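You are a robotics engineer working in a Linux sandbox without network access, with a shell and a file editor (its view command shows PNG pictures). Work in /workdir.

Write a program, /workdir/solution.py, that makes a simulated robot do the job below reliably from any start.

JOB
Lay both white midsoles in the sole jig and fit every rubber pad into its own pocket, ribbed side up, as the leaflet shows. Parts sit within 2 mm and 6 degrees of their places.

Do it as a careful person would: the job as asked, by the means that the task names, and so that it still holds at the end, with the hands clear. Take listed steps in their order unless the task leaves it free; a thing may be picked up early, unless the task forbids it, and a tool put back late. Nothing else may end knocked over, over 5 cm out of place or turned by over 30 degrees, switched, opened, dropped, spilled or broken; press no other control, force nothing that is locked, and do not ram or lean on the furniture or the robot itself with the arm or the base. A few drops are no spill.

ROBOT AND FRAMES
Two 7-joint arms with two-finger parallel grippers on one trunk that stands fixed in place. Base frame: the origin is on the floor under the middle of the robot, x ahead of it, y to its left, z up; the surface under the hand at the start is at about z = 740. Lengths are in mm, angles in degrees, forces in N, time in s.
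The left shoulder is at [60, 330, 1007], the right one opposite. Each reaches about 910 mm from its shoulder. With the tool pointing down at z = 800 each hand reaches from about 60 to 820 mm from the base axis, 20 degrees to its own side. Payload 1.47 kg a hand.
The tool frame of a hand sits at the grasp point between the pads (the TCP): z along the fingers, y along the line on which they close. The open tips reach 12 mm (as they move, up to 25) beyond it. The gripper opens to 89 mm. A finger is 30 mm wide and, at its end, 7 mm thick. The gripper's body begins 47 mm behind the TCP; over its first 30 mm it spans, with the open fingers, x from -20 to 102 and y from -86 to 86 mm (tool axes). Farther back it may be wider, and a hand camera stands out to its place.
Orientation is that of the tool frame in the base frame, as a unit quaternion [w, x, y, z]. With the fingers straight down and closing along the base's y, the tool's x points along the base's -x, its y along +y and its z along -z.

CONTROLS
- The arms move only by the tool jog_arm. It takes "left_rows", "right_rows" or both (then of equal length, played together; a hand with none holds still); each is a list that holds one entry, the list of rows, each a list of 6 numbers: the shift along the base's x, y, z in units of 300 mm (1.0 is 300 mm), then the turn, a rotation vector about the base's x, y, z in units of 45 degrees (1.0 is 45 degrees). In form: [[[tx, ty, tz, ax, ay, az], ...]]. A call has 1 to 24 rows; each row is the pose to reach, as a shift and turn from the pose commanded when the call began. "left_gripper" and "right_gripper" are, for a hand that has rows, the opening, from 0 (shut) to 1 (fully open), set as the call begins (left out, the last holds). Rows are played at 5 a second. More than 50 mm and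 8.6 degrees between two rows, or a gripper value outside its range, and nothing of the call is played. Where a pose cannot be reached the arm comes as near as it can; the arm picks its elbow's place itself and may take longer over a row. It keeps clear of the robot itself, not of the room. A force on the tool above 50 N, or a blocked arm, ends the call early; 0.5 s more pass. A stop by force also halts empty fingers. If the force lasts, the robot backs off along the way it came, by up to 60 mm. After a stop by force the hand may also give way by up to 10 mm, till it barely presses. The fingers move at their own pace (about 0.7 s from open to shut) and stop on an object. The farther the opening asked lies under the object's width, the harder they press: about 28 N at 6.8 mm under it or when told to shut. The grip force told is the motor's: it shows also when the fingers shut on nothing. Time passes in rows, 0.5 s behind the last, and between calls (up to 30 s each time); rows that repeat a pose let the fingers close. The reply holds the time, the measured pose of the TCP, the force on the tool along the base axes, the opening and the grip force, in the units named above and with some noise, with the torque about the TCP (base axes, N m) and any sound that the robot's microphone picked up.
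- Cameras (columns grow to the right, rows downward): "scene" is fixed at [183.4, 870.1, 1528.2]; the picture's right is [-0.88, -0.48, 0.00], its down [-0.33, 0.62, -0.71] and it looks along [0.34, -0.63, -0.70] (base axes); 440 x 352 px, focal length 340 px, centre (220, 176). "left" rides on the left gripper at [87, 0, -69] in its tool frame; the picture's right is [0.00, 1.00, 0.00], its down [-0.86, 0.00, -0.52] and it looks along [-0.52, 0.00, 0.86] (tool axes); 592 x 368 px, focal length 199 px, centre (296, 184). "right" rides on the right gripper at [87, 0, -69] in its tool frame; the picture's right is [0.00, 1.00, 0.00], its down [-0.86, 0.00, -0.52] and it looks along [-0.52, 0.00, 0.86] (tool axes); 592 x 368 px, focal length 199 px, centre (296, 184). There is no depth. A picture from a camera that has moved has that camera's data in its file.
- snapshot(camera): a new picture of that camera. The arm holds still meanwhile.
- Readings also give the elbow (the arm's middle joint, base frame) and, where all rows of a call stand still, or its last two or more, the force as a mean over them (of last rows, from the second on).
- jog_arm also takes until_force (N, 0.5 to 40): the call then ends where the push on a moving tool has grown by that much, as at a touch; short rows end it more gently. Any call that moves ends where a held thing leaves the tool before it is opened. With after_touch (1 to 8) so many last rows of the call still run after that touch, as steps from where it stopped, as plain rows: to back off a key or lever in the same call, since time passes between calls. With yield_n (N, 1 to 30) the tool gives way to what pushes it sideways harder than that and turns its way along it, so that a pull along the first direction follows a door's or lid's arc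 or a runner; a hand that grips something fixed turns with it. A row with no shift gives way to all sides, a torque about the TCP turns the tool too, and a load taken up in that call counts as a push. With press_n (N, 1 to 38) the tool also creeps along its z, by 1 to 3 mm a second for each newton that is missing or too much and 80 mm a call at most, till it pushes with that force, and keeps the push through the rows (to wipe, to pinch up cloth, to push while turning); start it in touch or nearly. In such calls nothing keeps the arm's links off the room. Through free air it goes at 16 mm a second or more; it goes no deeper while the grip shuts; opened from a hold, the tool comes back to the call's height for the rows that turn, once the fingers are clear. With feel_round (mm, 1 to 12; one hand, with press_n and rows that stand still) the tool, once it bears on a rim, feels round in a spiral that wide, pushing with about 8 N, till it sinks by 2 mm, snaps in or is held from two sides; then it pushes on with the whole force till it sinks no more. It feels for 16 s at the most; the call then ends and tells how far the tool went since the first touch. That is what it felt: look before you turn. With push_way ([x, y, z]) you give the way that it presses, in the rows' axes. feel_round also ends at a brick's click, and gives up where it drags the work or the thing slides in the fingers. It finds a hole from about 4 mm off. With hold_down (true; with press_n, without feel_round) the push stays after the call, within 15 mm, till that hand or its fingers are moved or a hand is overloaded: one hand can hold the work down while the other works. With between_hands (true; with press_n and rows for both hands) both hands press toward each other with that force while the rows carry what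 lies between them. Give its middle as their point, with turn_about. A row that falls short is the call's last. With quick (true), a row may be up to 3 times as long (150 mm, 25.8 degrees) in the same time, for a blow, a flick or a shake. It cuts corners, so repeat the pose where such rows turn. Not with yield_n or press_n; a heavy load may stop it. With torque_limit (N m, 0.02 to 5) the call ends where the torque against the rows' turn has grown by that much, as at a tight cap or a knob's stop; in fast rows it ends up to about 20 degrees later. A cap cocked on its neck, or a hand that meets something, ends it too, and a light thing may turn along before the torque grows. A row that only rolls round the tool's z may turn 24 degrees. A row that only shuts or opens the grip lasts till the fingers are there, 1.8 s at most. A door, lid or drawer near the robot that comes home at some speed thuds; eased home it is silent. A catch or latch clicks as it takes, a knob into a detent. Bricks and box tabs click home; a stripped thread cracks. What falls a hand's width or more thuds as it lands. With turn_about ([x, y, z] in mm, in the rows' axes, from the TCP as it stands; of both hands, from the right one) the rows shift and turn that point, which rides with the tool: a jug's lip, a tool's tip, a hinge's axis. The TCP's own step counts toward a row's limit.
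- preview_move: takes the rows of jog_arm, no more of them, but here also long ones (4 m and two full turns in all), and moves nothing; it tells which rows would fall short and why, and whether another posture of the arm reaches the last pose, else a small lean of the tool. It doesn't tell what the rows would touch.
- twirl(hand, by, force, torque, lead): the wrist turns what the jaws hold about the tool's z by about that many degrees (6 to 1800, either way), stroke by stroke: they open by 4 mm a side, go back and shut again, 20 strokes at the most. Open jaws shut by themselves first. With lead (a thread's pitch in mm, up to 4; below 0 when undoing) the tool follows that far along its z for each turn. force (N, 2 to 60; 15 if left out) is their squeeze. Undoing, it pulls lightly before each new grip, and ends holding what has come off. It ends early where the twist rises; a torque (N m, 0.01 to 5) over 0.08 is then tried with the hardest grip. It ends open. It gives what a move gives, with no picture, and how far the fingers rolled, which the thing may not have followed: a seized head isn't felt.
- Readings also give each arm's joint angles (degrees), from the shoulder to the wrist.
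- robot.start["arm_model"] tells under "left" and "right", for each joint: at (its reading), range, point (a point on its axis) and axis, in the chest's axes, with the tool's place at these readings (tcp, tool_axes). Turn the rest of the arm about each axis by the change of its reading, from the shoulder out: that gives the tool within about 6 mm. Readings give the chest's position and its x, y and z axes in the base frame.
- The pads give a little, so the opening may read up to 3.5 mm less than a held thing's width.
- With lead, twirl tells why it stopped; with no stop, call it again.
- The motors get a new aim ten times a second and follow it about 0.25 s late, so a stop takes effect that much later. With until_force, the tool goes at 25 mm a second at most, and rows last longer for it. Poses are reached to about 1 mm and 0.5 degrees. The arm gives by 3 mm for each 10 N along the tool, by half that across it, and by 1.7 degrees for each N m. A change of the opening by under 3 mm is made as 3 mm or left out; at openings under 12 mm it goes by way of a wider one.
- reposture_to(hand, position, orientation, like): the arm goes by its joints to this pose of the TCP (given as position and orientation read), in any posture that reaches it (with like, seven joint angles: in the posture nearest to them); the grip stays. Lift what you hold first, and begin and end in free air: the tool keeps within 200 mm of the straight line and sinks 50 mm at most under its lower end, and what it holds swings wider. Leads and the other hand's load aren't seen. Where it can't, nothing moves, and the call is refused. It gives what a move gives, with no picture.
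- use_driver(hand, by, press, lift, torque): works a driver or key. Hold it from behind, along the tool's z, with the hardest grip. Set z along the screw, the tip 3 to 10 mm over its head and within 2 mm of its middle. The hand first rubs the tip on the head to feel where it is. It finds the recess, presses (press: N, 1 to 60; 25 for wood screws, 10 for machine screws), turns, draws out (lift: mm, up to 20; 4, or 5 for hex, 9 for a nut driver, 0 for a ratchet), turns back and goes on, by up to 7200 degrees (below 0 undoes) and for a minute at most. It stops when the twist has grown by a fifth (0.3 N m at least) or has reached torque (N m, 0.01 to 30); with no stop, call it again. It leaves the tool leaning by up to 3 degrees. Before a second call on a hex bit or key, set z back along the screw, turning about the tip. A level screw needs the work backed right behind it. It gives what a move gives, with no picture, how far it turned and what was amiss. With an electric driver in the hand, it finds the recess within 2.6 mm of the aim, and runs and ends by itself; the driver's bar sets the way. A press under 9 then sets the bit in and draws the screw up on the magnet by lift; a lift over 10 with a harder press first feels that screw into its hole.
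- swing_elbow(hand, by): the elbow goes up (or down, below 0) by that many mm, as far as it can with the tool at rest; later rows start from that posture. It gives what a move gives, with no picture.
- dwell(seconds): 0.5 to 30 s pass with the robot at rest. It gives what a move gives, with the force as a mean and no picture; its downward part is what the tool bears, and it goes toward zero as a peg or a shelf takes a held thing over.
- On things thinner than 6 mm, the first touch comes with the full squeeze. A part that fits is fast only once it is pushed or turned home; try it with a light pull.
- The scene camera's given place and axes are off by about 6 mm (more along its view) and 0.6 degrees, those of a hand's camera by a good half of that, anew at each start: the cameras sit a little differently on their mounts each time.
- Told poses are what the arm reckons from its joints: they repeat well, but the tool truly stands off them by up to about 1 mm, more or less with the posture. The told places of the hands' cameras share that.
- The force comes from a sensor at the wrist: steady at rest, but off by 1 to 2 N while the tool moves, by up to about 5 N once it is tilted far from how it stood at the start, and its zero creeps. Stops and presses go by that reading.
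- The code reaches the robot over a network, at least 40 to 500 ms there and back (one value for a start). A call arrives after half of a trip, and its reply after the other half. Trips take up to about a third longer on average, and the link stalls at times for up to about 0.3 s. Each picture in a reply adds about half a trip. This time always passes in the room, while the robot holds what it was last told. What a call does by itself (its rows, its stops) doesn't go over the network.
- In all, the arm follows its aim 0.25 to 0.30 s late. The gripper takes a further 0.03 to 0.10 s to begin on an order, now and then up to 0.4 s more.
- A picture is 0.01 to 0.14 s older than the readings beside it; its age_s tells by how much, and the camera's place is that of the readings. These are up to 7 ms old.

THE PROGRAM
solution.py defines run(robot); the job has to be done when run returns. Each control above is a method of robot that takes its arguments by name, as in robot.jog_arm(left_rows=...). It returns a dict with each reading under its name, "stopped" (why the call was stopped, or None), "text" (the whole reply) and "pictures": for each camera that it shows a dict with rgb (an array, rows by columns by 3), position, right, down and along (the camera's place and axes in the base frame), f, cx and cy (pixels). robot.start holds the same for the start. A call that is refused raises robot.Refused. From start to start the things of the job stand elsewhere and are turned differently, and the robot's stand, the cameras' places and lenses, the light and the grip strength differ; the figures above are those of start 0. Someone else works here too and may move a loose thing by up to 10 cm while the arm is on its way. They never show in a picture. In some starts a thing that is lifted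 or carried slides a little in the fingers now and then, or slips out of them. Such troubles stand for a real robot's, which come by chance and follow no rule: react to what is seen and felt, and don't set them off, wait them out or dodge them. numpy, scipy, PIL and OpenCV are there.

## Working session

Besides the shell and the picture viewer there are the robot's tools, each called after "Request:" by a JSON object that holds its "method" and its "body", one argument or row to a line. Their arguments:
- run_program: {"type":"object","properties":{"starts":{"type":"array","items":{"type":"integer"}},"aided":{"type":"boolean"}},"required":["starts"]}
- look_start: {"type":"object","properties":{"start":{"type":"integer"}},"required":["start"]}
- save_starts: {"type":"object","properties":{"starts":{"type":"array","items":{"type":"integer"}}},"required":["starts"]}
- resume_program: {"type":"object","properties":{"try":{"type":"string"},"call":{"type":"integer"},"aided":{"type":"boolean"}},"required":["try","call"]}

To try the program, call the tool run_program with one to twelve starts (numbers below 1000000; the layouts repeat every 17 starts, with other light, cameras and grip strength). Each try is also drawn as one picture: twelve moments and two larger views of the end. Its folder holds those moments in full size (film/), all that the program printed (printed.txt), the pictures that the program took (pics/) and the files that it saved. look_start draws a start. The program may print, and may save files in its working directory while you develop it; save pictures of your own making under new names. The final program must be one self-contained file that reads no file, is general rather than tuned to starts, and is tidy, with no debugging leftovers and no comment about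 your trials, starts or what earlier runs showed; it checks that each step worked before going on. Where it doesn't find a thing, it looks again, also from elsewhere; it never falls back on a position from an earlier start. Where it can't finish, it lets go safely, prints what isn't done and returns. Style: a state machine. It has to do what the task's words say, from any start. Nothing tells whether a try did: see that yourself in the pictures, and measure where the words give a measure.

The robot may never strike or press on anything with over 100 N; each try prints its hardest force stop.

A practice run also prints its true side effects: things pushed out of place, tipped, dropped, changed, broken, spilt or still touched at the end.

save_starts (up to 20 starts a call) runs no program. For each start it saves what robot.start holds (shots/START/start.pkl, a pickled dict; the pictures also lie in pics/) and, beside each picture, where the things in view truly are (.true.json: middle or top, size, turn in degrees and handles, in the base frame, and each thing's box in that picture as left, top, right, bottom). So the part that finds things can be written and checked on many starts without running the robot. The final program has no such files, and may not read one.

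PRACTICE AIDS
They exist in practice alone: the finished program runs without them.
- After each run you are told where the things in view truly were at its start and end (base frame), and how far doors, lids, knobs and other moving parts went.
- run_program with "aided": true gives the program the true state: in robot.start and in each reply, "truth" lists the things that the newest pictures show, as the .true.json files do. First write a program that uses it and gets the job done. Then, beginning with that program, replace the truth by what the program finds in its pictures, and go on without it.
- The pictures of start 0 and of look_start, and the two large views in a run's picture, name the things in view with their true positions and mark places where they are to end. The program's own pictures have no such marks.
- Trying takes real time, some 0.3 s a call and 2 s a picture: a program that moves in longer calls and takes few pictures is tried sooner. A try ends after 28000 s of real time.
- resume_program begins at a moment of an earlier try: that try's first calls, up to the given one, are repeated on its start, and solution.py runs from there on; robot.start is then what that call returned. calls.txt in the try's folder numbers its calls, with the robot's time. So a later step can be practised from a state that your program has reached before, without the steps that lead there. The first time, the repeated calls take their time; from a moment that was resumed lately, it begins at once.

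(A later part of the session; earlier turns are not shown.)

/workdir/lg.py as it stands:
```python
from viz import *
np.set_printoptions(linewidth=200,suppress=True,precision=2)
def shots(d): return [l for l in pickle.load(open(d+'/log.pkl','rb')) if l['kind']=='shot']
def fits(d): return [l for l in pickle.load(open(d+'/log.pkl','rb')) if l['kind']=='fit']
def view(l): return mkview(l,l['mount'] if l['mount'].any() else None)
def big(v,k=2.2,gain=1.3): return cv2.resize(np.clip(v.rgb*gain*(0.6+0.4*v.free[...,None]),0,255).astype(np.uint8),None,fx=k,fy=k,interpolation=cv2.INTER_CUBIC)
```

```bash
cd /workdir && wc -l src/*.py && cat src/g_job.py
```

```text
   260 src/a_model.py
   177 src/b_vision.py
   196 src/c_arm.py
   173 src/d_room.py
   374 src/e_find.py
   236 src/f_plan.py
   737 src/g_job.py
  2153 total


# ---------------------------------------------------------------- the job

SURVEY_SPOTS, SURVEY_HEIGHT = ((375, 100), (635, 100), (665, 420), (395, 420)), 295.0
PARKING_SPOT, PARKING_HEIGHT = (480.0, 470.0), 210.0
WOUND_UP = 80.0
NUDGES, PUSHES = ((0, 0), (1.3, 0), (-1.3, 0), (0, 1.2), (0, -1.2)), (5, 9)
CREEP_ALLOWED, GAUGINGS = 0.9, 6
PADS = ORDER[1:]
LIMITS = {'surveys': 20, 'calibrations': 6, 'inspections': 5, 'setbacks': 60, 'goes at one kind of part': 30}


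class Setback(Exception):
    """A step has not worked, but the job can go on."""


class GiveUp(Exception):
    """The job cannot be finished."""


class Job:
    """The state machine: each state is a method that returns the next one.

    At first:                      start > survey > calibrate > take_stock > choose
    Each part:                     choose > locate (> gauge_bed) > approach > grip > carry > aim > insert > check
    One that lies badly for that:  ... grip > carry > lay_down > choose
    One that is hemmed in:         choose > locate > rescue > carry > lay_down > choose
    One that has fallen:           choose > search > locate, check, topple, or rescue > carry > lay_down
    After a setback:               recover > choose, or carry > lay_down with what the hand still holds
    When all parts are in:         choose > gauge_sole (> centre > gauge_sole) > choose > inspect > finish
    """

    def __init__(self, robot):
        self.robot, self.room = robot, Room()
        self.arms = [Arm(robot, name) for name in ('left', 'right')]
        self.arm, self.parked, self.uncalibrated = self.arms[0], set(), list(self.arms)
        self.survey_views, self.decoys, self.fallen, self.uncentred, self.tries = [], [], [], set(), Counter()
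        self.thing = self.plan = self.load = None
        self.grip_width, self.balks, self.survey_due = 0.0, 0, True

    def run(self):
        state = self.start
        while state != self.finish:
            try:
                state = state()
            except (Setback, self.robot.Refused) as trouble:
                print(f'{state.__name__}: {trouble}')
                state = self.recover
            except (ArithmeticError, LookupError, ValueError, cv2.error) as trouble:
                print(f'{state.__name__}: what was measured makes no sense ({trouble})')
                state, self.survey_due = self.recover, True
            except GiveUp as trouble:
                print(f'Giving up: {trouble}')
                state = self.finish
        self.finish()

    def count(self, what, of=None):
        self.tries[what, of] += 1
        if self.tries[what, of] > LIMITS[what]:
            raise GiveUp(f'too many {what}')
        return self.tries[what, of]

    # ------------------------------------------------------------ moving and looking

    @property
    def carried(self):
        return self.load.points if self.load else NO_LOAD

    def move(self, *goals, opening=None):
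        why = self.arm.move(*goals, opening=opening)
        if why:
            raise Setback(f'the {self.arm.name} hand stopped on its way ({why})')

    def rise(self):
        self.move(self.room.lifted(self.arm.aim, self.arm.opening, self.carried))

    def raise_elbow(self):
        """Swings the elbow back up, well above the table since the tool may sway."""
        arm = self.arm
        low, high = (self.room.lifted(arm.aim, arm.opening, self.carried, extra) for extra in (0, 60))
        self.move(low, high.moved(*-15 * heading(arm.outward(high.xyz))))
        arm.raise_elbow()

    def travel(self, goal, opening=None):
        """Takes the hand to a pose. The fingers move on the way or, if they have no room for that, at its end."""
        arm = self.arm
        self.parked.discard(arm)
        if arm.swivel > 70 and arm.winding < WOUND_UP:
            self.raise_elbow()
        way = self.room.route(arm, goal, arm.opening if opening is None else opening, self.carried)
        if way is not None:
            self.move(*way, opening=opening)
        elif opening is not None:
            self.travel(goal)
            arm.set_opening(opening)
        else:
            raise Setback(f'no way for the {arm.name} hand')

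    def park(self):
        arm = self.arm
        if arm not in self.parked:
            spot = np.r_[np.multiply(PARKING_SPOT, (1, arm.side)), self.room.table + PARKING_HEIGHT]
            turn = np.clip(arm.side * (arm.aim.yaw - arm.outward(arm.aim.xyz)), 40, 320)
            self.travel(upright(spot, arm.outward(spot) + arm.side * turn))
            if arm.winding > WOUND_UP / 3:
                arm.reposture()
            self.parked.add(arm)

    def working_arm_first(self):
        return sorted(self.arms, key=lambda arm: arm is not self.arm)

    def use(self, arm):
        """Makes this the working arm; the other one gets out of its way."""
        for self.arm in sorted(self.arms, key=lambda other: other is arm):
            if self.arm is not arm or arm.winding > WOUND_UP:
                self.park()

    def best_sight(self, target, height, ahead, arms=None, about_yaw=0.0, leeway=180):
        """The arm that gets the best view of the target, and its pose for that."""
        options = []
        for arm in arms or self.arms:
            yaws = arm.outward(target) + arm.side * np.arange(30, 331, 30)
            pose, cost = self.room.sight(arm, target, height, ahead, yaws[np.abs(wrap(yaws - about_yaw)) <= leeway])
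            options.append((cost + (0 if arm is self.arm else 25), arm, pose))
        return min(options, key=lambda option: option[0])[1:]

    def look_from(self, arm, pose):
        if pose is None:
            raise Setback('no hand can get a view')
        self.use(arm)
        self.travel(pose, FULL_OPENING)
        return arm.look()

    def look_at(self, *args, **options):
        return self.look_from(*self.best_sight(*args, **options))

    def feel_height(self, xy, z, force):
        """The height of a surface that should be near z, felt with the shut fingers."""
        arm = self.arm
        poses = (Pose(np.r_[xy, z], arm.aim.yaw, lean * heading(arm.outward(xy))) for lean in range(0, 31, 3))
        poses = (pose.moved(*(pose.xyz - pose.world((0, 0, tip_length(0))))[:2], pose.overhang(0)) for pose in poses)
        pose = next((pose for pose in map(arm.unwound, poses) if workable(self.room, arm, pose, 0)), None)
        if pose is None:
            raise Setback('a surface to be felt is out of reach')
        self.travel(pose.moved(z=13), 0)
        arm.touch(pose.moved(z=-9), force)
        height = arm.pose.xyz[2] - arm.pose.overhang(0)
        self.rise()
        return height

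    def fit_beds(self, view):
        """The jig's place, by the lines around its empty beds."""
        lines = [shape_of('jig').lines[side] for side in self.room.open_sides('sole')]
        return fit_edges([view], lines, self.room.jig, (3, 3, 0, 2, 0, 0), (6, 3, 1.5))

    def sole_edges(self, side):
        sole = shape_of('sole', side)
        return [sole.rim, *(lip for kind, lip in sole.lips.items() if (kind, side) not in self.room.fitted)]

    def refit_sole(self, view, side):
        """Measures a midsole in the jig anew; tells whether it is still where it was."""
        view = copy(view)
        self.room.hide_fitted(view, PADS)
        fit = fit_edges([view], self.sole_edges(side), self.room.soles[side], (2, 2, 0, 1, 0, 0), (3.5, 2, 1.5))
        if fit.quality > 0.6:
            self.room.soles[side] = fit.place
        return fit.quality > 0.6

    def fit_held(self, place):
        """Looks how the part sits in the fingers. The jaws square up a pad, which leaves one way for it to be off."""
        thing, view = self.thing, self.arm.look()
        if thing.kind == 'sole':
            spread = (1.5, 1.5, 1.5, 2, 1, 1) if self.load else (1.5, 1.5, 0, 2, 0, 0)
        else:
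            spread = (1.5, 0.1, 0, 0.1, 0, 0)
        return view, fit_edges([view], thing.shape.edges, place, spread, (2.5, 1.5, 1), self.arm.pose.yaw)

    def look_again(self, why):
        """What is known of the table does not hold any more."""
        self.survey_due = True
        return Setback(why)

    # ------------------------------------------------------------ getting to know the table

    def start(self):
        for self.arm in self.arms:
            self.move(self.arm.aim.at_z(max(self.arm.aim.xyz[2], self.room.table + SURVEY_HEIGHT)))
        return self.survey

    def survey(self):
        """Pictures of the whole table from above, each time from somewhat other spots; finds leaflet and jig."""
        room, again = self.room, self.count('surveys') - 1
        aside = 25 * heading(135 * again)
        self.survey_views = []
        for arm in self.arms:
            self.use(arm)
            for spot in SURVEY_SPOTS:
                xyz = np.r_[(spot + aside) * (1, arm.side), room.table + SURVEY_HEIGHT]
                self.travel(upright(xyz, arm.outward(xyz) + arm.side * 25), FULL_OPENING)
                self.survey_views.append((arm, arm.look()))
        self.place_leaflet()
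        self.place_jig()
        self.survey_due = False
        return self.calibrate

    def place_leaflet(self):
        place, score = find_leaflet([view for _, view in self.survey_views if view.eye[0] > 480], self.room.table)
        if score > 0.4:
            self.room.leaflet = place

    def place_jig(self):
        """Finds the jig by the lines on it or, once those are covered, by a midsole that lies in it."""
        room, side = self.room, next(iter(self.room.soles), None)
        for _, view in sorted(self.survey_views, key=lambda pair: abs(pair[1].eye[1])):
            if side is None:
                shape = shape_of('jig')
                fit = find_part(view, shape, sheet_before(view, room.table + JIG_HEIGHT, 2.5), range(0, 360, 4))
            else:
                shape = shape_of('sole', side)
                sheet = Sheet(room.soles[side], 280, room.table + JIG_HEIGHT + SOLE_HEIGHT, 2.5)
                fit = find_part(view, shape, sheet, room.jig[3] + np.arange(-44, 45, 4), self.sole_edges(side))
            if fit.quality > 0.7 and fit.count > 150:
                place = flat_place(shifted(fit.place, -shape.seat, 0), room.table, fit.place[3])
                if side is None or max(apart(place, room.jig)) > 3:
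                    room.jig = place
                    room.soles = {side: room.seat('sole', side) for side in room.soles}
                room.middle = room.jig if room.middle is None else room.middle
                return
        raise self.look_again('the jig is not to be seen')

    def calibrate(self):
        """Finds how one hand's camera sits on its mount, with the empty jig as the gauge."""
        if not self.uncalibrated:
            return self.take_stock
        self.count('calibrations')
        room, arm = self.room, self.uncalibrated[-1]
        self.use(arm)
        views, middle = [], room.jig[:3] + (0, 0, JIG_HEIGHT)
        for turn in (40, 130, 230, 320):
            pose, _ = room.sight(arm, middle, 190, 60, [arm.outward(middle) + arm.side * turn])
            if pose is not None:
                self.travel(pose, FULL_OPENING)
                views.append(arm.look())
        sheet = Sheet(middle, 220, middle[2], 2.5)
        fits = [find_part(view, shape_of('jig'), sheet, room.jig[3] + np.array([-4, 0, 4])) for view in views]
        if len(fits) < 3 or any(fit.quality < 0.7 or apart(fit.place, room.jig)[0] > 35 for fit in fits):
            raise self.look_again('the jig is not where it was seen')
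        places = [fit.place for fit in fits]
        _, room.jig, gap = calibrate_mount(views, places, room.table)
        if gap > 0.45:
            raise self.look_again('the pictures of the jig do not agree')
        table = self.feel_height(shifted(room.jig, (0, -17), 0)[:2], room.table + JIG_HEIGHT + 4, 2) - JIG_HEIGHT
        if abs(table - room.table) > 3.5:
            raise self.look_again('the jig is not felt where it was seen')
        room.table = table if len(self.uncalibrated) == 2 else (table + room.table) / 2
        arm.mount, room.jig, _ = calibrate_mount(views, places, table)
        room.jig[2] = room.table
        self.uncalibrated.pop()
        return self.calibrate

    def take_stock(self):
        """Finds the loose midsoles and pads in the survey's pictures."""
        room, views = self.room, [view for _, view in self.survey_views]
        for arm, view in self.survey_views:
            view.eye, view.axes = view.camera(arm.mount)
        self.place_leaflet()
        for view in views:
            room.hide_fitted(view, PADS)
            if room.leaflet is not None:
                view.hide(room.leaflet_solid(), 3)
        room.loose = [sole for side in room.open_sides('sole') for sole in self.loose_sole(views, side)]
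        room.loose += self.loose_pads(views)
        return self.choose

    def loose_sole(self, views, side):
        """The midsole for this side, as a list of one or none. One that has fallen may be a poor fit."""
        room, found = self.room, []
        for view in sorted(views, key=lambda view: abs(view.eye[1])):
            sheet = sheet_before(view, room.table + SOLE_HEIGHT, 2.5)
            fit = find_part(view, shape_of('sole', side), sheet, range(0, 360, 5))
            sole = Thing('sole', flat_place(fit.place, room.table, fit.place[3]), side, fit.quality * (fit.count > 250))
            sole.astray = any(other.kind == 'sole' for other in self.fallen)
            if sole.score > 0.78:
                return [sole]
            found += [sole] if sole.astray else []
        return sorted(found, key=lambda sole: -sole.score)[:1]

    def loose_pads(self, views):
        """Of each kind, as many of the likeliest patches as pads are still missing."""
        room, chosen = self.room, []
        taken = [shape_of('jig').footprint(room.jig), *(sole.shape.footprint(sole.place) for sole in room.loose)]
        pads = gather_pads([blob for view in views for blob in
                            pad_blobs(view, sheet_before(view, room.table + 6, 2.0), taken)], room.table)
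        real = [pad for pad in pads if pad.score > 1]
        for pad in pads:
            xy, away = pad.place[None, :2], apart(pad.place, room.middle)[0]
            pad.score *= np.clip(np.exp((440 - away) / 45), 0.05, 1) * (xy[0, 0] > 205 and away < 620)
            pad.score *= 0.3 ** sum(gap_outside(outline, xy)[0] < 12 for outline in taken)
            pad.score *= 0.3 ** sum(pad.is_like(other) for other in self.decoys)
            gaps = [apart(pad.place, other.place)[0] for other in self.fallen if other.kind == pad.kind]
            pad.astray = bool(gaps) and not any(pad.is_like(other) for other in room.lookalikes)
            pad.score *= 4 if pad.astray and min(gaps) < 110 else 1
< truncated lines 313-434 >
...90)
        place[:2] += across * (across @ (arm.pose.xyz - pose.xyz)[:2])
        if self.plan.side is not None:
            place[3] += arm.pose.yaw - pose.yaw
            _, fit = self.fit_held(place)
            if fit.quality < 0.5:
                self.let_go()
                raise Setback(f'the {thing.kind} does not show between the fingers')
            place = fit.place
        self.load = Load(thing.shape, place, arm.pose)
        return self.carry

    def shut(self):
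        """Shuts the fingers on the part, and lets go again if what they hold is not as wide as it should be."""
        width = self.plan.hold.grip.width
        self.arm.set_opening(0)
        self.grip_width, self.balks = self.arm.opening, 0
        if abs(self.grip_width + 1.5 - width) > (0.4 * width if self.plan.side is None else 2.5):
            self.let_go()
            raise Setback(f'the {self.thing.kind} is not between the fingers as it should be')

    def let_go(self):
        self.arm.set_opening(max(self.arm.opening + 7, self.plan.hold.opening if self.load is None else 0))
        self.load = None
        self.rise()

    def check_grip(self):
        if abs(self.arm.opening - self.grip_width) > (2 if self.plan.side is not None else 0.5 * self.grip_width):
            raise Setback(f'the grip on the {self.thing.kind} has changed')

    def putting_pose(self, place):
        pose, _ = putting_pose(self.room, self.arm, self.load, place, self.arm.opening)
        if pose is None:
            raise Setback(f'the place for the {self.thing.kind} is out of reach')
        return pose

    def carry(self):
        self.rise()
        self.check_grip()
        self.thing.failed_lines.clear()
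        goal = self.plan.goal if self.plan.side is None else self.room.seat(self.thing.kind, self.plan.side)
        self.travel(self.room.lifted(self.putting_pose(goal), self.arm.opening, self.carried))
        self.check_grip()
        return self.lay_down if self.plan.side is None else self.aim

    def lay_down(self):
        """Puts the part on the table. If it meets something too early at several spots, it hangs low in the fingers."""
        thing, arm, goal = self.thing, self.arm, self.plan.goal
        pose = self.putting_pose(goal)
        arm.touch(pose.moved(z=-6), 3)
        self.check_grip()
        early = arm.pose.xyz[2] - pose.xyz[2]
        if early > 6.5 + 12 * self.balks:
            self.balks += 1
            self.room.blocked_spots.append(goal[:2])
            raise Setback('something lies in the way')
        thing.astray |= early > 3
        thing.place = self.load.place(arm.pose)
        if not thing.astray:
            thing.place = flat_place(thing.place, self.room.table, thing.place[3])
        self.let_go()
        return self.choose

    def aim(self):
        """Sees the part in the fingers and its seat below it in one picture."""
        thing, room, place = self.thing, self.room, self.load.place(self.arm.pose)
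        view, fit = self.fit_held(place)
        shift, turn = apart(fit.place, place)
        if thing.kind == 'sole' and fit.quality > 0.7 and max(shift, turn, tilt_of(fit.place - place)) < 2.5:
            self.load = Load(thing.shape, fit.place, self.arm.pose)
        elif thing.kind == 'sole' or fit.quality < 0.4 or shift > 0.8:
            raise Setback(f'the {thing.kind} has slid in the fingers')
        view.hide(thing.shape.solid(fit.place))
        if room.soles:
            unmoved = self.refit_sole(view, -self.plan.side if thing.kind == 'sole' else self.plan.side)
        else:
            fit = self.fit_beds(view)
            unmoved = fit.quality > 0.6 and apart(fit.place, room.jig)[0] < 3
        if not unmoved:
            raise self.look_again('the jig is no longer where it was')
        return self.insert

    def insert(self):
        """Lowers the part until it meets something. If that is too high up, pushes harder, then tries to the side."""
        thing, arm = self.thing, self.arm
        seat = self.room.seat(thing.kind, self.plan.side)
        pose = self.putting_pose(seat)
        corner = seat[2] - pose.world(self.carried)[:, 2].min()
        entry = corner + (PIN_HEIGHT if thing.kind == 'sole' else POCKET_DEPTH)
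        under_fingers = {'sole': 0.0, 'flex': PAD_HEIGHT}.get(thing.kind, POCKET_DEPTH)
        home = max(corner, seat[2] + under_fingers - pose.xyz[2] + pose.overhang(arm.opening + 1.5))
        for nudge in NUDGES:
            at = pose.moved(*turned(nudge, pose.yaw))
            self.move(arm.aim.at_z(max(arm.aim.xyz[2], at.xyz[2] + entry + 3)), at.moved(z=entry + 3))
            for force in PUSHES[:1 if thing.kind == 'sole' else 2]:
                arm.touch(at.moved(z=home - 7), force)
                self.check_grip()
                short = arm.pose.xyz[2] - pose.xyz[2] - home
                if short < -4:
                    raise self.look_again('nothing was felt where the seat should be')
                if short < min(2.2, (entry - home) / 2):
                    return self.check
        raise Setback(f'the {thing.kind} does not go into its seat')

    def check(self):
        """Sees whether the part lies in its seat. A pad that the fingers did not take all the way is pressed home."""
        kind, side, room = self.thing.kind, self.plan.side, self.room
        if kind == 'sole':
            room.soles[side] = room.seat('sole', side)
        room.fitted.add((kind, side))
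        room.loose.remove(self.thing)
        self.uncentred.add(side)
        if self.load:
            self.let_go()
        home = self.press(kind, side) if kind == 'flex' or (self.thing.astray and kind != 'sole') else True
        self.move(self.arm.aim.moved(z=15), opening=70)
        if not (home and self.shows_seated(self.arm.look(), kind, side)):
            self.confirm(kind, side, home)
        print(f'{kind} {side:+d} is in')
        return self.choose

    def press(self, kind, side):
        """Presses on a pad; tells whether its top lies as high as it should."""
        point = shifted(self.room.seat(kind, side), shape_of(kind, side).grips[0].point, PAD_HEIGHT)
        return abs(self.feel_height(point[:2], point[2], 8) - point[2]) < 1.8

    def look_over(self, side):
        return self.look_at(self.room.soles[side][:3] + (0, 0, SOLE_HEIGHT), 150, 55)

    def shows_seated(self, view, kind, side):
        room = self.room
        if not self.refit_sole(view, side):
            return False
        seat, place = room.seat(kind, side), room.soles[side]
        if kind != 'sole':
            view = copy(view)
            room.hide_fitted(view, PADS, but=(kind, side))
            rim = shape_of(kind, side).rim._replace(foot=POCKET_DEPTH)
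            place, quality, *_ = fit_edges([view], [rim], seat, (2, 2, 0, 3, 0, 0), (2.5, 1.5, 1))
            if quality < 0.55 or not pocket_filled(view, kind, side, room.soles[side]):
                return False
        shift, turn = apart(place, seat)
        return shift < (3 if kind == 'sole' else 1.6) and turn < 4

    def confirm(self, kind, side, home=True):
        """Settles a doubt about a part by a look from above and by pressing. One that is not in its seat is astray."""
        room, view = self.room, self.look_over(side)
        if home and self.shows_seated(view, kind, side):
            return
        if kind != 'sole':
            if not self.refit_sole(view, side):
                raise self.look_again('the jig is no longer where it was')
            if pocket_filled(view, kind, side, room.soles[side]) and self.press(kind, side):
                return
        self.thing, self.plan = Thing(kind, room.seat(kind, side), side), None
        room.loose.append(self.thing)
        room.fitted.remove((kind, side))
        if kind == 'sole':
            del room.soles[side]
        self.lose()
        raise Setback(f'the {kind} does not lie in its seat')

    # ------------------------------------------------------------ trouble

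    def lose(self):
        self.thing.astray, self.load = True, None
        self.fallen.append(self.thing)

    def recover(self):
        """Gets the hand up, and whatever it holds back onto the table."""
        self.count('setbacks')
        arm, thing = self.arm, self.thing
        if self.load:
            arm.set_opening(0)
            place = self.load.place(arm.pose)
            if arm.opening < 4:
                thing.place = flat_place(place, self.room.table, place[3])
                self.lose()
        self.rise()
        if not self.load:
            return self.choose
        self.grip_width = arm.opening
        for tilt in (self.plan.goal[4:], place[4:]):
            goal = shifting_goal(self.room, thing, self.plan.hold, self.load, np.r_[place[:4], tilt])
            if goal is not None:
                self.plan = Plan(self.plan.hold, goal, None)
                return self.carry
        raise GiveUp(f'no free place for the {thing.kind}')

    def search(self):
        """Looks from three sides for a part that is astray, and tells how it lies."""
        thing, room = self.thing, self.room
        finder = (SoleFinder if thing.kind == 'sole' else PadFinder)(room, thing)
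        first = None
        for turn in (0, 120, 240):
            about = {} if first is None else {'about_yaw': first + turn, 'leeway': 40}
            arm, pose = self.best_sight(finder.near, finder.height, 85, **about)
            if pose is not None or first is None:
                finder.add(self.look_from(arm, pose))
                first = pose.yaw if first is None else first
        if not finder.find():
            self.decoys.append(thing)
            raise self.look_again(f'the {thing.kind} that fell is not to be seen')
        if not thing.astray:
            return self.locate
        self.fallen.append(thing)
        if self.plan and self.plan.side in room.open_sides(thing.kind) and tilt_of(thing.place) < 25:
            off_seat = thing.shape.middle(thing.place) - thing.shape.middle(room.seat(thing.kind, self.plan.side))
            if np.linalg.norm(off_seat) < 4.5 and finder.right_side_up():
                return self.check
        self.plan = Rescue(room, self.arms, thing).plan()
        if self.plan is None:
            raise self.look_again(f'no way to take the {thing.kind} as it lies')
        return self.topple if isinstance(self.plan, Push) else self.rescue

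    def topple(self):
        """Tips over a pad that stands on edge, away from its ribs."""
        thing, (arm, begin, end) = self.thing, self.plan
        self.plan = None
        self.use(arm)
        self.travel(begin, 0)
        thing.place = flat_place(end.xyz, self.room.table, thing.place[3])
        arm.move(end, stride=5)
        self.rise()
        return self.choose

    def rescue(self):
        """Takes up a part that is astray or hemmed in."""
        thing, hold = self.thing, self.plan.hold
        thing.failed_lines.append(hold.grip.line)
        thing.tried_pitches.append(hold.pitch)
        self.use(hold.arm)
        arm, pose = hold.arm, hold.pose(thing.place)
        self.travel(self.room.lifted(pose, hold.opening), hold.opening)
        if arm.touch(pose, 2):
            self.move(arm.aim.moved(z=0.8 + pose.overhang(hold.grip.width) - pose.overhang(arm.opening)))
        self.shut()
        self.load = Load(thing.shape, thing.place, arm.pose)
        return self.carry

    # ------------------------------------------------------------ the end

    def gauge_sole(self):
        """Measures a midsole against the jig's rim, since it creeps between the pins while pads are pushed in."""
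        room, side = self.room, max(self.uncentred)
        self.tries['gaugings', side] += 1
        if self.tries['gaugings', side] > GAUGINGS:
            print(f'sole {side:+d} may lie off the middle of its bed')
        else:
            top, inward = room.soles[side][:3] + (0, 0, SOLE_HEIGHT), room.jig[3] + 90 * (1 - side)
            view = self.look_at(top, 230, 25, about_yaw=inward, leeway=16)
            in_view = self.refit_sole(view, side)
            room.hide_fitted(view, ORDER)
            fit = fit_jig_rim(view, room.jig)
            if not in_view or fit.quality < 0.6:
                raise self.look_again('the jig is no longer where it was')
            room.jig, footprint = fit.place, shape_of('sole', side).footprint
            creep = np.linalg.norm(footprint(room.soles[side]) - footprint(room.seat('sole', side)), axis=1).max()
            if creep > CREEP_ALLOWED:
                return self.centre
        self.uncentred.remove(side)
        del self.tries['gaugings', side]
        return self.choose

    def centre(self):
        """Rests the open finger tips on the heel and ball pads, and slides the midsole to the middle of its bed."""
        room, side = self.room, max(self.uncentred)
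        height = SOLE_HEIGHT - POCKET_DEPTH + PAD_HEIGHT + tip_length(FULL_OPENING)
        now, goal = (shifted(place, (0, -14), height) for place in (room.soles[side], room.seat('sole', side)))
        for arm, turn in product(self.working_arm_first(), (90 - 90 * side, 90 + 90 * side)):
            pose = arm.unwound(upright(now[:3], now[3] + turn))
            if workable(room, arm, pose, FULL_OPENING):
                break
        else:
            raise Setback('no hand reaches the sole to slide it')
        self.use(arm)
        self.travel(pose.moved(z=6), FULL_OPENING)
        if arm.touch(pose.moved(z=-6), 2) and abs(arm.aim.xyz[2] - pose.xyz[2]) < 3:
            pressed = arm.aim.moved(z=-2)
            slid = pressed.moved(*(goal - now)[:2])._replace(yaw=pressed.yaw + wrap(goal[3] - now[3]))
            arm.move(pressed, slid, slid.moved(z=4), stride=0.6)
        self.rise()
        return self.gauge_sole

    def inspect(self):
        """Looks over both soles from above."""
        self.count('inspections')
        for side in SIDES:
            view = self.look_over(side)
            if not self.refit_sole(view, side):
                raise self.look_again('the jig is no longer where it was')
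            for kind in PADS:
                if not self.shows_seated(view, kind, side):
                    self.confirm(kind, side)
        return self.finish

    def finish(self):
        """Lets go of anything held, takes the hands back to where they began and tells what is left undone."""
        for self.arm in self.working_arm_first():
            try:
                if self.load:
                    self.arm.touch(self.arm.aim.at_z(self.room.table), 3)
                    self.let_go()
                self.park()
                self.travel(self.arm.home, FULL_OPENING)
            except (Setback, self.robot.Refused) as trouble:
                print(f'finish: {trouble}')
        undone = [f'{kind} {side:+d}' for kind in ORDER for side in self.room.open_sides(kind)]
        print('Not done: ' + ', '.join(undone) if undone else 'All parts are in their places.')


def run(robot):
    Job(robot).run()
```

```bash
cd /workdir && cat t71.py && cat t56.py && cat dbg.py && cat build.py && ls runs | tail -30
```

```text
import glob,re,sys,numpy as np
np.set_printoptions(precision=2,suppress=True)
R=[];N=[];F=[]
for p in sorted(sum([glob.glob(f'runs/{a}_*/full.txt') for a in sys.argv[1:]],[])):
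    side=0; last=None; n=0
    for m in re.finditer(r'\] (centre|choose) CREEP (\[.*\)\])',open(p).read()):
        v=np.array(eval(m.group(2))[side][1])
        if last is not None and np.abs(v-last).max()>0: R.append(np.r_[-last,v-last])
        last=v; n+=1
        if m.group(1)=='choose': side=1-side; last=None; N.append(n-1); n=0; F.append(v)
R=np.array(R); c,a=R[:,:3],R[:,3:]; L=np.linalg.norm(c[:,:2],axis=1); u=c[:,:2]/L[:,None]
short=L-(a[:,:2]*u).sum(1)
for lo,hi in ((0,0.6),(0.6,0.9),(0.9,1.3),(1.3,1.8),(1.8,3)):
    k=(L>=lo)&(L<hi)
    if k.any(): print(lo,hi,k.sum(),'short',short[k].mean().round(2),short[k].std().round(2),'res',(a-c)[k].mean(0),(a-c)[k].std(0))
print('yaw gain',np.polyfit(c[:,2],a[:,2],1)); print('slides',np.bincount(N)); F=np.array(F); print('final',F.mean(0),F.std(0),np.abs(F).max(0))
from lg import *
import glob,sys
rows={}
for d in sorted(sum([glob.glob(f'runs/{p}*') for p in sys.argv[1:]],[])):
    L=[l for l in shots(d) if l['state']=='inspect']
    if not L: continue
    T={}
    for l in L:
        for t in l['truth']: T[t['name'],tuple(np.round(np.array(t['centre'][:2])/8))]=t
    T=list(T.values()); j=[t for t in T if t['name']=='sole jig'][0]; J=flat_place(j['centre'],740,j['yaw']); n=0; o=[]
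    for side in SIDES:
        seat=shifted(J,shape_of('sole',side).seat,12)
        s=min((t for t in T if t['name']=='midsole'),key=lambda t:np.linalg.norm(np.array(t['centre'][:2])-seat[:2]))
        off=turned(np.array(s['centre'][:2])-seat[:2],-J[3])*(side,1); o.append((*off,wrap(s['yaw']-J[3])*side)); rows.setdefault('sole',[]).append(o[-1])
        S=flat_place(s['centre'],752,s['yaw'])
        for k in PADS:
            ps=shifted(S,shape_of(k,side).seat,13)
            p=min((t for t in T if t['name'].startswith(k) and 'lift' not in t['name']),key=lambda t:np.linalg.norm(np.array(t['centre'][:2])-ps[:2]))
            off=turned(np.array(p['centre'][:2])-ps[:2],-S[3])*(side,1); rows.setdefault(k,[]).append((*off,wrap(p['yaw']-S[3])*side,p['centre'][2],p['tilt'])); n+=np.linalg.norm(off)<3
    print(d[5:],n,np.round(o,1).tolist())
for k,v in rows.items(): v=np.array(v); print(k,'mean',v.mean(0),'min',v.min(0),'max',v.max(0))
print(j)


# ---- development harness
import pickle, sys, time, traceback
_LOG = []
_fit_edges = fit_edges
def _r(x, n=1): return np.round(x, n).tolist()
def fit_edges(views, edges, start, *a, **k):
    f = _fit_edges(views, edges, start, *a, **k)
    who = sys._getframe(1).f_code.co_name
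    if who in ('fit_beds', 'refit_sole', 'fit_held', 'shows_seated', 'approach', 'fit_jig_rim'):
        print('     fit', who, 'q', round(f.quality, 2), 'n', f.count, 'mis', round(f.misfit, 2), 'd', _r(f.place - np.array(start)))
        _LOG.append(dict(kind='fit', who=who, state=_J[0].state, part=_J[0].thing and _J[0].thing.kind, fit=tuple(f), start=np.array(start), shot=_J[0].shots - 1))
    return f
_SEEN = set(); _J = [None]; _HOOK = []
class Spy:
    def __init__(s, robot): s.r = robot; s.start = robot.start; s.last = robot.start; s.Refused = robot.Refused; s.n = 0
    def __getattr__(s, name):
        def call(**k):
            j = _J[0]
            if _HOOK and name == 'jog_arm':
                r = _HOOK[0](s, j, k)
                if r: return r
            r = getattr(s.r, name)(**k); s.n += 1
            if name == 'snapshot':
                j.shots += 1; a = j.arm
                if j.shots == 1: print('     keys', list(r))
                if j.state in ('grip', 'aim', 'check', 'recover') and j.thing and r.get('truth'):
                    at = j.load.place(a.pose) if j.load else j.thing.place
                    ts = [t for t in r['truth'] if j.thing.kind in t['name'] and 'jig' not in t['name']]
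                    if ts:
                        t = min(ts, key=lambda t: np.linalg.norm(np.array(t['centre']) - at[:3]))
                        print('     truth', t['name'], 'off', _r(np.array(t['centre']) - at[:3] - (0, 0, j.thing.shape.height / 2)), 'tilt', t['tilt'], 'z', t['foot_top_z'])
                _LOG.append(dict(kind='shot', state=j.state, hand=k['camera'], pic=r['pictures'][k['camera']], mount=a.mount, call=s.n, told=(a.pose.world(a.eye), a.lens @ a.pose.axes.T), truth=r.get('truth'),
                                 reply={q: v for q, v in a.reply.items() if q not in ('pictures', 'truth', 'text', 'arm_model')},
                                 thing=j.thing and (j.thing.kind, j.thing.side, j.thing.place.copy()), load=j.load and j.load.place(a.pose),
                                 jig=j.room.jig, soles=dict(j.room.soles), fitted=set(j.room.fitted), side=j.plan and j.plan.side, table=j.room.table,
                                 loose=[(t.kind, t.side, t.place.copy(), t is j.thing) for t in j.room.loose], leaflet=j.room.leaflet, lookalikes=[(t.kind, t.place.copy()) for t in j.room.lookalikes]))
            else:
                s.last = r
                if r['stopped'] and 'until_force' not in k: print('     STOP', name, r['stopped'])
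                if name == 'jog_arm' and 'out of reach' in r['text']: print('     NOTE', [x for x in r['text'].split('\n') if 'out of reach' in x], r[j.arm.name + '_joint angles'])
                if 'until_force' in k:
                    import re
                    key = re.sub(r'[-0-9.]+', '#', str(r['stopped']))
                    if key not in _SEEN or max([abs(float(x)) for x in re.findall(r'([0-9.]+) N', str(r['stopped']))] + [0]) > 20: _SEEN.add(key); print('     STOPTEXT', s.n, r['stopped'])
                    h = j.arm.name; print('     touch', _r(r[h + '_position'], 2), 'f', _r(r[h + '_wrist_force']), 'w', r[h + '_gripper_width'], '' if r['stopped'] else 'NONE')
                if name != 'jog_arm': print('     ', name, r[j.arm.name + '_joint angles'], r['t'])
            return r
        return call
_PREV = [None]
def _wrap_state(name):
    f = getattr(Job, name)
    def g(self):
        self.state = name
        extra = ''
        if name in ('approach', 'rescue'):
            h = self.plan.hold; extra = f'{self.thing.kind} {self.thing.side} at {_r(self.thing.place)} {h.arm.name} line {h.grip.line:.0f} w {h.grip.width:.1f} flip {h.flip} pitch {h.pitch} depth {h.depth:.1f} -> {self.plan.side} {_r(self.plan.goal)}'
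        if name == 'insert':
            seat = self.room.seat(self.thing.kind, self.plan.side); p, t = putting_pose(self.room, self.arm, self.load, seat, self.arm.opening)
            extra = f'want {p and _r(p.xyz, 2)} tilt {t} w {self.arm.opening}'
        if name in ('centre', 'choose') and _PREV[0] == 'gauge_sole':
            r = self.room; extra = 'CREEP ' + str([(sd, _r(np.r_[turned(r.soles[sd][:2] - r.seat('sole', sd)[:2], -r.jig[3]), wrap(r.soles[sd][3] - r.jig[3])], 2)) for sd in SIDES]) + self.arm.name + str(_r(self.arm.aim.lean, 0))
        _PREV[0] = name
        if name == 'choose' and self.tries.get('said') != self.tries['surveys', None]:
            self.tries['said'] = self.tries['surveys', None]
            extra = f'table {self.room.table:.2f} jig {self.room.jig is not None and _r(self.room.jig[:4])} leaflet {self.room.leaflet is not None and _r(self.room.leaflet[:4])} ' + str([(t.kind, round(float(t.score), 1), _r(t.place[:2], 0)) for t in self.room.loose])
        print(f'[{self.robot.n} t={self.robot.last["t"]:.0f}] {name} {extra}')
        return f(self)
    g.__name__ = name
    setattr(Job, name, g)
for _n in 'start survey calibrate take_stock choose locate gauge_bed search approach grip carry lay_down aim insert check recover inspect finish rescue topple gauge_sole centre'.split():
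    if hasattr(Job, _n): _wrap_state(_n)
def _wrap_find(C):
    f = C.find
    def g(self):
        t0 = time.time(); ok = f(self); t = self.thing; m = t.shape.middle(t.place)
        ts = [x for l in _LOG[-8:] if l['kind'] == 'shot' and l['state'] == 'search' for x in l['truth'] or [] if t.kind in x['name'] and 'jig' not in x['name']][::-1]
        tr = min(ts, key=lambda x: round(np.linalg.norm(np.array(x['centre']) - m) / 10)) if ts else None
        print(f"found {t.kind} {ok} astray {t.astray} at {_r(m, 0)} tilt {tilt_of(t.place):.0f} in {time.time() - t0:.0f}s; truth", tr and (_r(np.array(tr['centre']) - m, 0), tr['tilt']))
        return ok
    C.find = g
_wrap_find(PadFinder); _wrap_find(SoleFinder)
_print = print
_OUT = None
def print(*a, **k):
    k.pop('file', None); _print(*a, file=_OUT, **k); _OUT.flush()
    t = str(a[0]) if a else ''
    if not t.startswith((' ', '[')) and not t.endswith('is in'): _print(f'[{_J[0].robot.n}]', t.replace('hand stopped on its way', '').replace('; the commanded pose is now the measured one', '').replace('the held thing left the tool', 'SLIP'), **k)
def _make(spy): return Job(spy)
def run(robot):
    global _OUT; _OUT = open('full.txt', 'w')
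    j = _make(Spy(robot)); j.shots = 0; _J[0] = j
    try: j.run()
    except Exception: print(traceback.format_exc())
    pickle.dump(_LOG, open('log.pkl', 'wb'))
import sys,glob
parts=sorted(glob.glob('/workdir/src/[a-h]_*.py'))
core=''.join(open(p).read() for p in parts)
open('/workdir/core.py','w').write(core)
if len(sys.argv)>1:
    extra=''.join(open(p).read() for p in sys.argv[1:] if p!='final')
    open('/workdir/solution.py','w').write(core+extra)
043_start127
043_start128
044_start129
044_start130
044_start131
044_start132
044_start133
044_start134
044_start135
044_start136
044_start138
045_start2044
045_start2045
045_start2046
045_start2047
045_start2048
045_start2049
045_start2050
045_start2051
045_start2052
046_start2053
046_start2054
046_start2055
046_start2056
046_start2057
046_start2058
046_start2059
046_start2060
046_start2066
047_start2066
```

```bash
cd /workdir && sed -n 310,437p src/g_job.py
```

```text
    # ------------------------------------------------------------ one part

    def choose(self):
        """Takes the next part in the leaflet's order: of a pair, first one that is in doubt, or else the nearer."""
        if self.survey_due:
            return self.survey
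        kind = next((kind for kind in ORDER if self.room.open_sides(kind)), None)
        if kind is None:
            return self.gauge_sole if self.uncentred else self.inspect
        things = [thing for thing in self.room.loose if thing.kind == kind]
        if not things:
            return self.survey
        self.count('goes at one kind of part', kind)
        last = self.thing.place if self.thing else self.room.jig
        self.thing = min(things, key=lambda thing: (thing.score > 1, apart(thing.place, last)[0]))
        return self.search if self.thing.astray else self.locate

    def locate(self):
        """Looks at the part from near by and plans its move."""
        thing, before = self.thing, self.thing.place
        if not (self.locate_sole() if thing.kind == 'sole' else self.locate_pad()):
            self.decoys.append(thing)
            raise self.look_again(f'no {thing.kind} where one was expected')
        if apart(thing.place, before)[0] > 12:
            thing.failed_lines.clear()
        self.plan = plan_move(self.room, self.arms, thing)
        if self.plan is None or finger_room(self.room, thing, self.plan.hold) < 0.5:
            way_out = Rescue(self.room, self.arms, thing).plan()
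            if way_out:
                self.plan = way_out
                return self.rescue
        if self.plan is None:
            raise self.look_again(f'no way to take the {thing.kind}')
        return self.gauge_bed if thing.kind == 'sole' and self.plan.side else self.approach

    def locate_sole(self):
        thing, top = self.thing, self.thing.place[:3] + (0, 0, SOLE_HEIGHT)
        fit = find_part(self.look_at(top, 170, 65), thing.shape, Sheet(top, 220, top[2], 2.0), range(0, 360, 5))
        if fit.quality > 0.78:
            thing.place = flat_place(fit.place, self.room.table, fit.place[3])
        return fit.quality > 0.78

    def locate_pad(self):
        """Tells which of the pair it is and which way it points, from more than one side if that is a close call."""
        thing, room = self.thing, self.room
        misfits, fits, yaw, leeway = Counter(), {}, 0.0, 180
        for _ in range(3):
            view = self.look_at(thing.place[:3] + (0, 0, PAD_HEIGHT), 120, 20, about_yaw=yaw, leeway=leeway)
            room.hide_fitted(view, PADS)
            readings, ribs = identify_pad(view, thing.kind, thing.place)
            if ribs < RIBS_SHOW or readings[0][1].quality < 0.6:
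                break
            yaw, leeway = self.arm.aim.yaw + 135, 62
            for side, fit in readings:
                key = next((key for key in fits if key[0] == side and abs(wrap(key[1] - fit.place[3])) < 90),
                           (side, fit.place[3]))
                misfits[key] += fit.misfit
                fits[key] = min(fit, fits.get(key, fit), key=lambda one: one.misfit)
            first, second = sorted(misfits.values())[:2]
            if second - first > 0.09:
                break
        sides = room.open_sides(thing.kind) if thing.kind not in ALIKE else SIDES
        key = min((key for key in fits if key[0] in sides), key=misfits.get, default=None)
        if key is None or fits[key].quality < 0.65:
            return False
        thing.side, thing.place = key[0], fits[key].place
        for other in room.loose:
            if other.side is None and not other.astray and apart(other.place, thing.place)[0] < 95:
                (side, fit), *_ = identify_pad(view, other.kind, other.place)[0]
                if fit.quality > 0.8 and fit.count > 120:
                    other.side, other.place = side, fit.place
        return True

    def gauge_bed(self):
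        """Measures a midsole's bed with the hand that will bring it, since the midsole will hide it."""
        hold, seat, room = self.plan.hold, self.plan.goal, self.room
        view = self.look_at(seat[:3], 165, 55, [hold.arm], hold.pose(seat).yaw, 62)
        room.hide_fitted(view, ORDER)
        fit = self.fit_beds(view)
        if fit.quality < 0.7:
            raise self.look_again('the jig is no longer where it was')
        room.jig = fit.place
        return self.approach

    def approach(self):
        """Brings the open fingers over the part and makes sure that it is still there."""
        thing, hold = self.thing, self.plan.hold
        thing.failed_lines.append(hold.grip.line)
        self.use(hold.arm)
        self.travel(self.room.lifted(hold.pose(thing.place).moved(z=20), hold.opening), hold.opening)
        view = self.arm.look()
        self.room.hide_fitted(view, PADS)
        fit = fit_edges([view], thing.shape.edges, thing.place, (2, 2, 0, 2, 0, 0), (3.5, 2, 1.2))
        shift, turn = apart(fit.place, thing.place)
        if fit.quality < 0.55 or shift > 4 or turn > 6:
            raise Setback(f'the {thing.kind} is no longer where it was')
        thing.place = fit.place
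        return self.grip

    def grip(self):
        """Feels for the table beside the part, shuts the fingers at the right height and sees how the part sits."""
        thing, hold, arm = self.thing, self.plan.hold, self.arm
        pose = hold.pose(thing.place)
        down = pose.at_z(thing.place[2] + pose.overhang(arm.opening))
        self.move(self.room.lifted(pose, arm.opening), down.moved(z=thing.shape.height + 4))
        arm.touch(down.moved(z=-3), 2)
        ground = arm.pose.xyz[2] - arm.pose.overhang(arm.opening)
        if ground > thing.place[2] + thing.shape.height - 3.5:
            raise Setback(f'the fingers have no room beside the {thing.kind}')
        foot = ground if abs(ground - thing.place[2]) < 2.5 else thing.place[2]
        place = flat_place(thing.place, foot, thing.place[3])
        pose = hold.pose(place)
        self.move(pose.at_z(max(pose.xyz[2], ground + pose.overhang(hold.grip.width) + 0.5)))
        self.shut()
        across = heading(arm.pose.yaw + 90)
        place[:2] += across * (across @ (arm.pose.xyz - pose.xyz)[:2])
        if self.plan.side is not None:
            place[3] += arm.pose.yaw - pose.yaw
            _, fit = self.fit_held(place)
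            if fit.quality < 0.5:
                self.let_go()
                raise Setback(f'the {thing.kind} does not show between the fingers')
            place = fit.place
        self.load = Load(thing.shape, place, arm.pose)
        return self.carry

    def shut(self):
```

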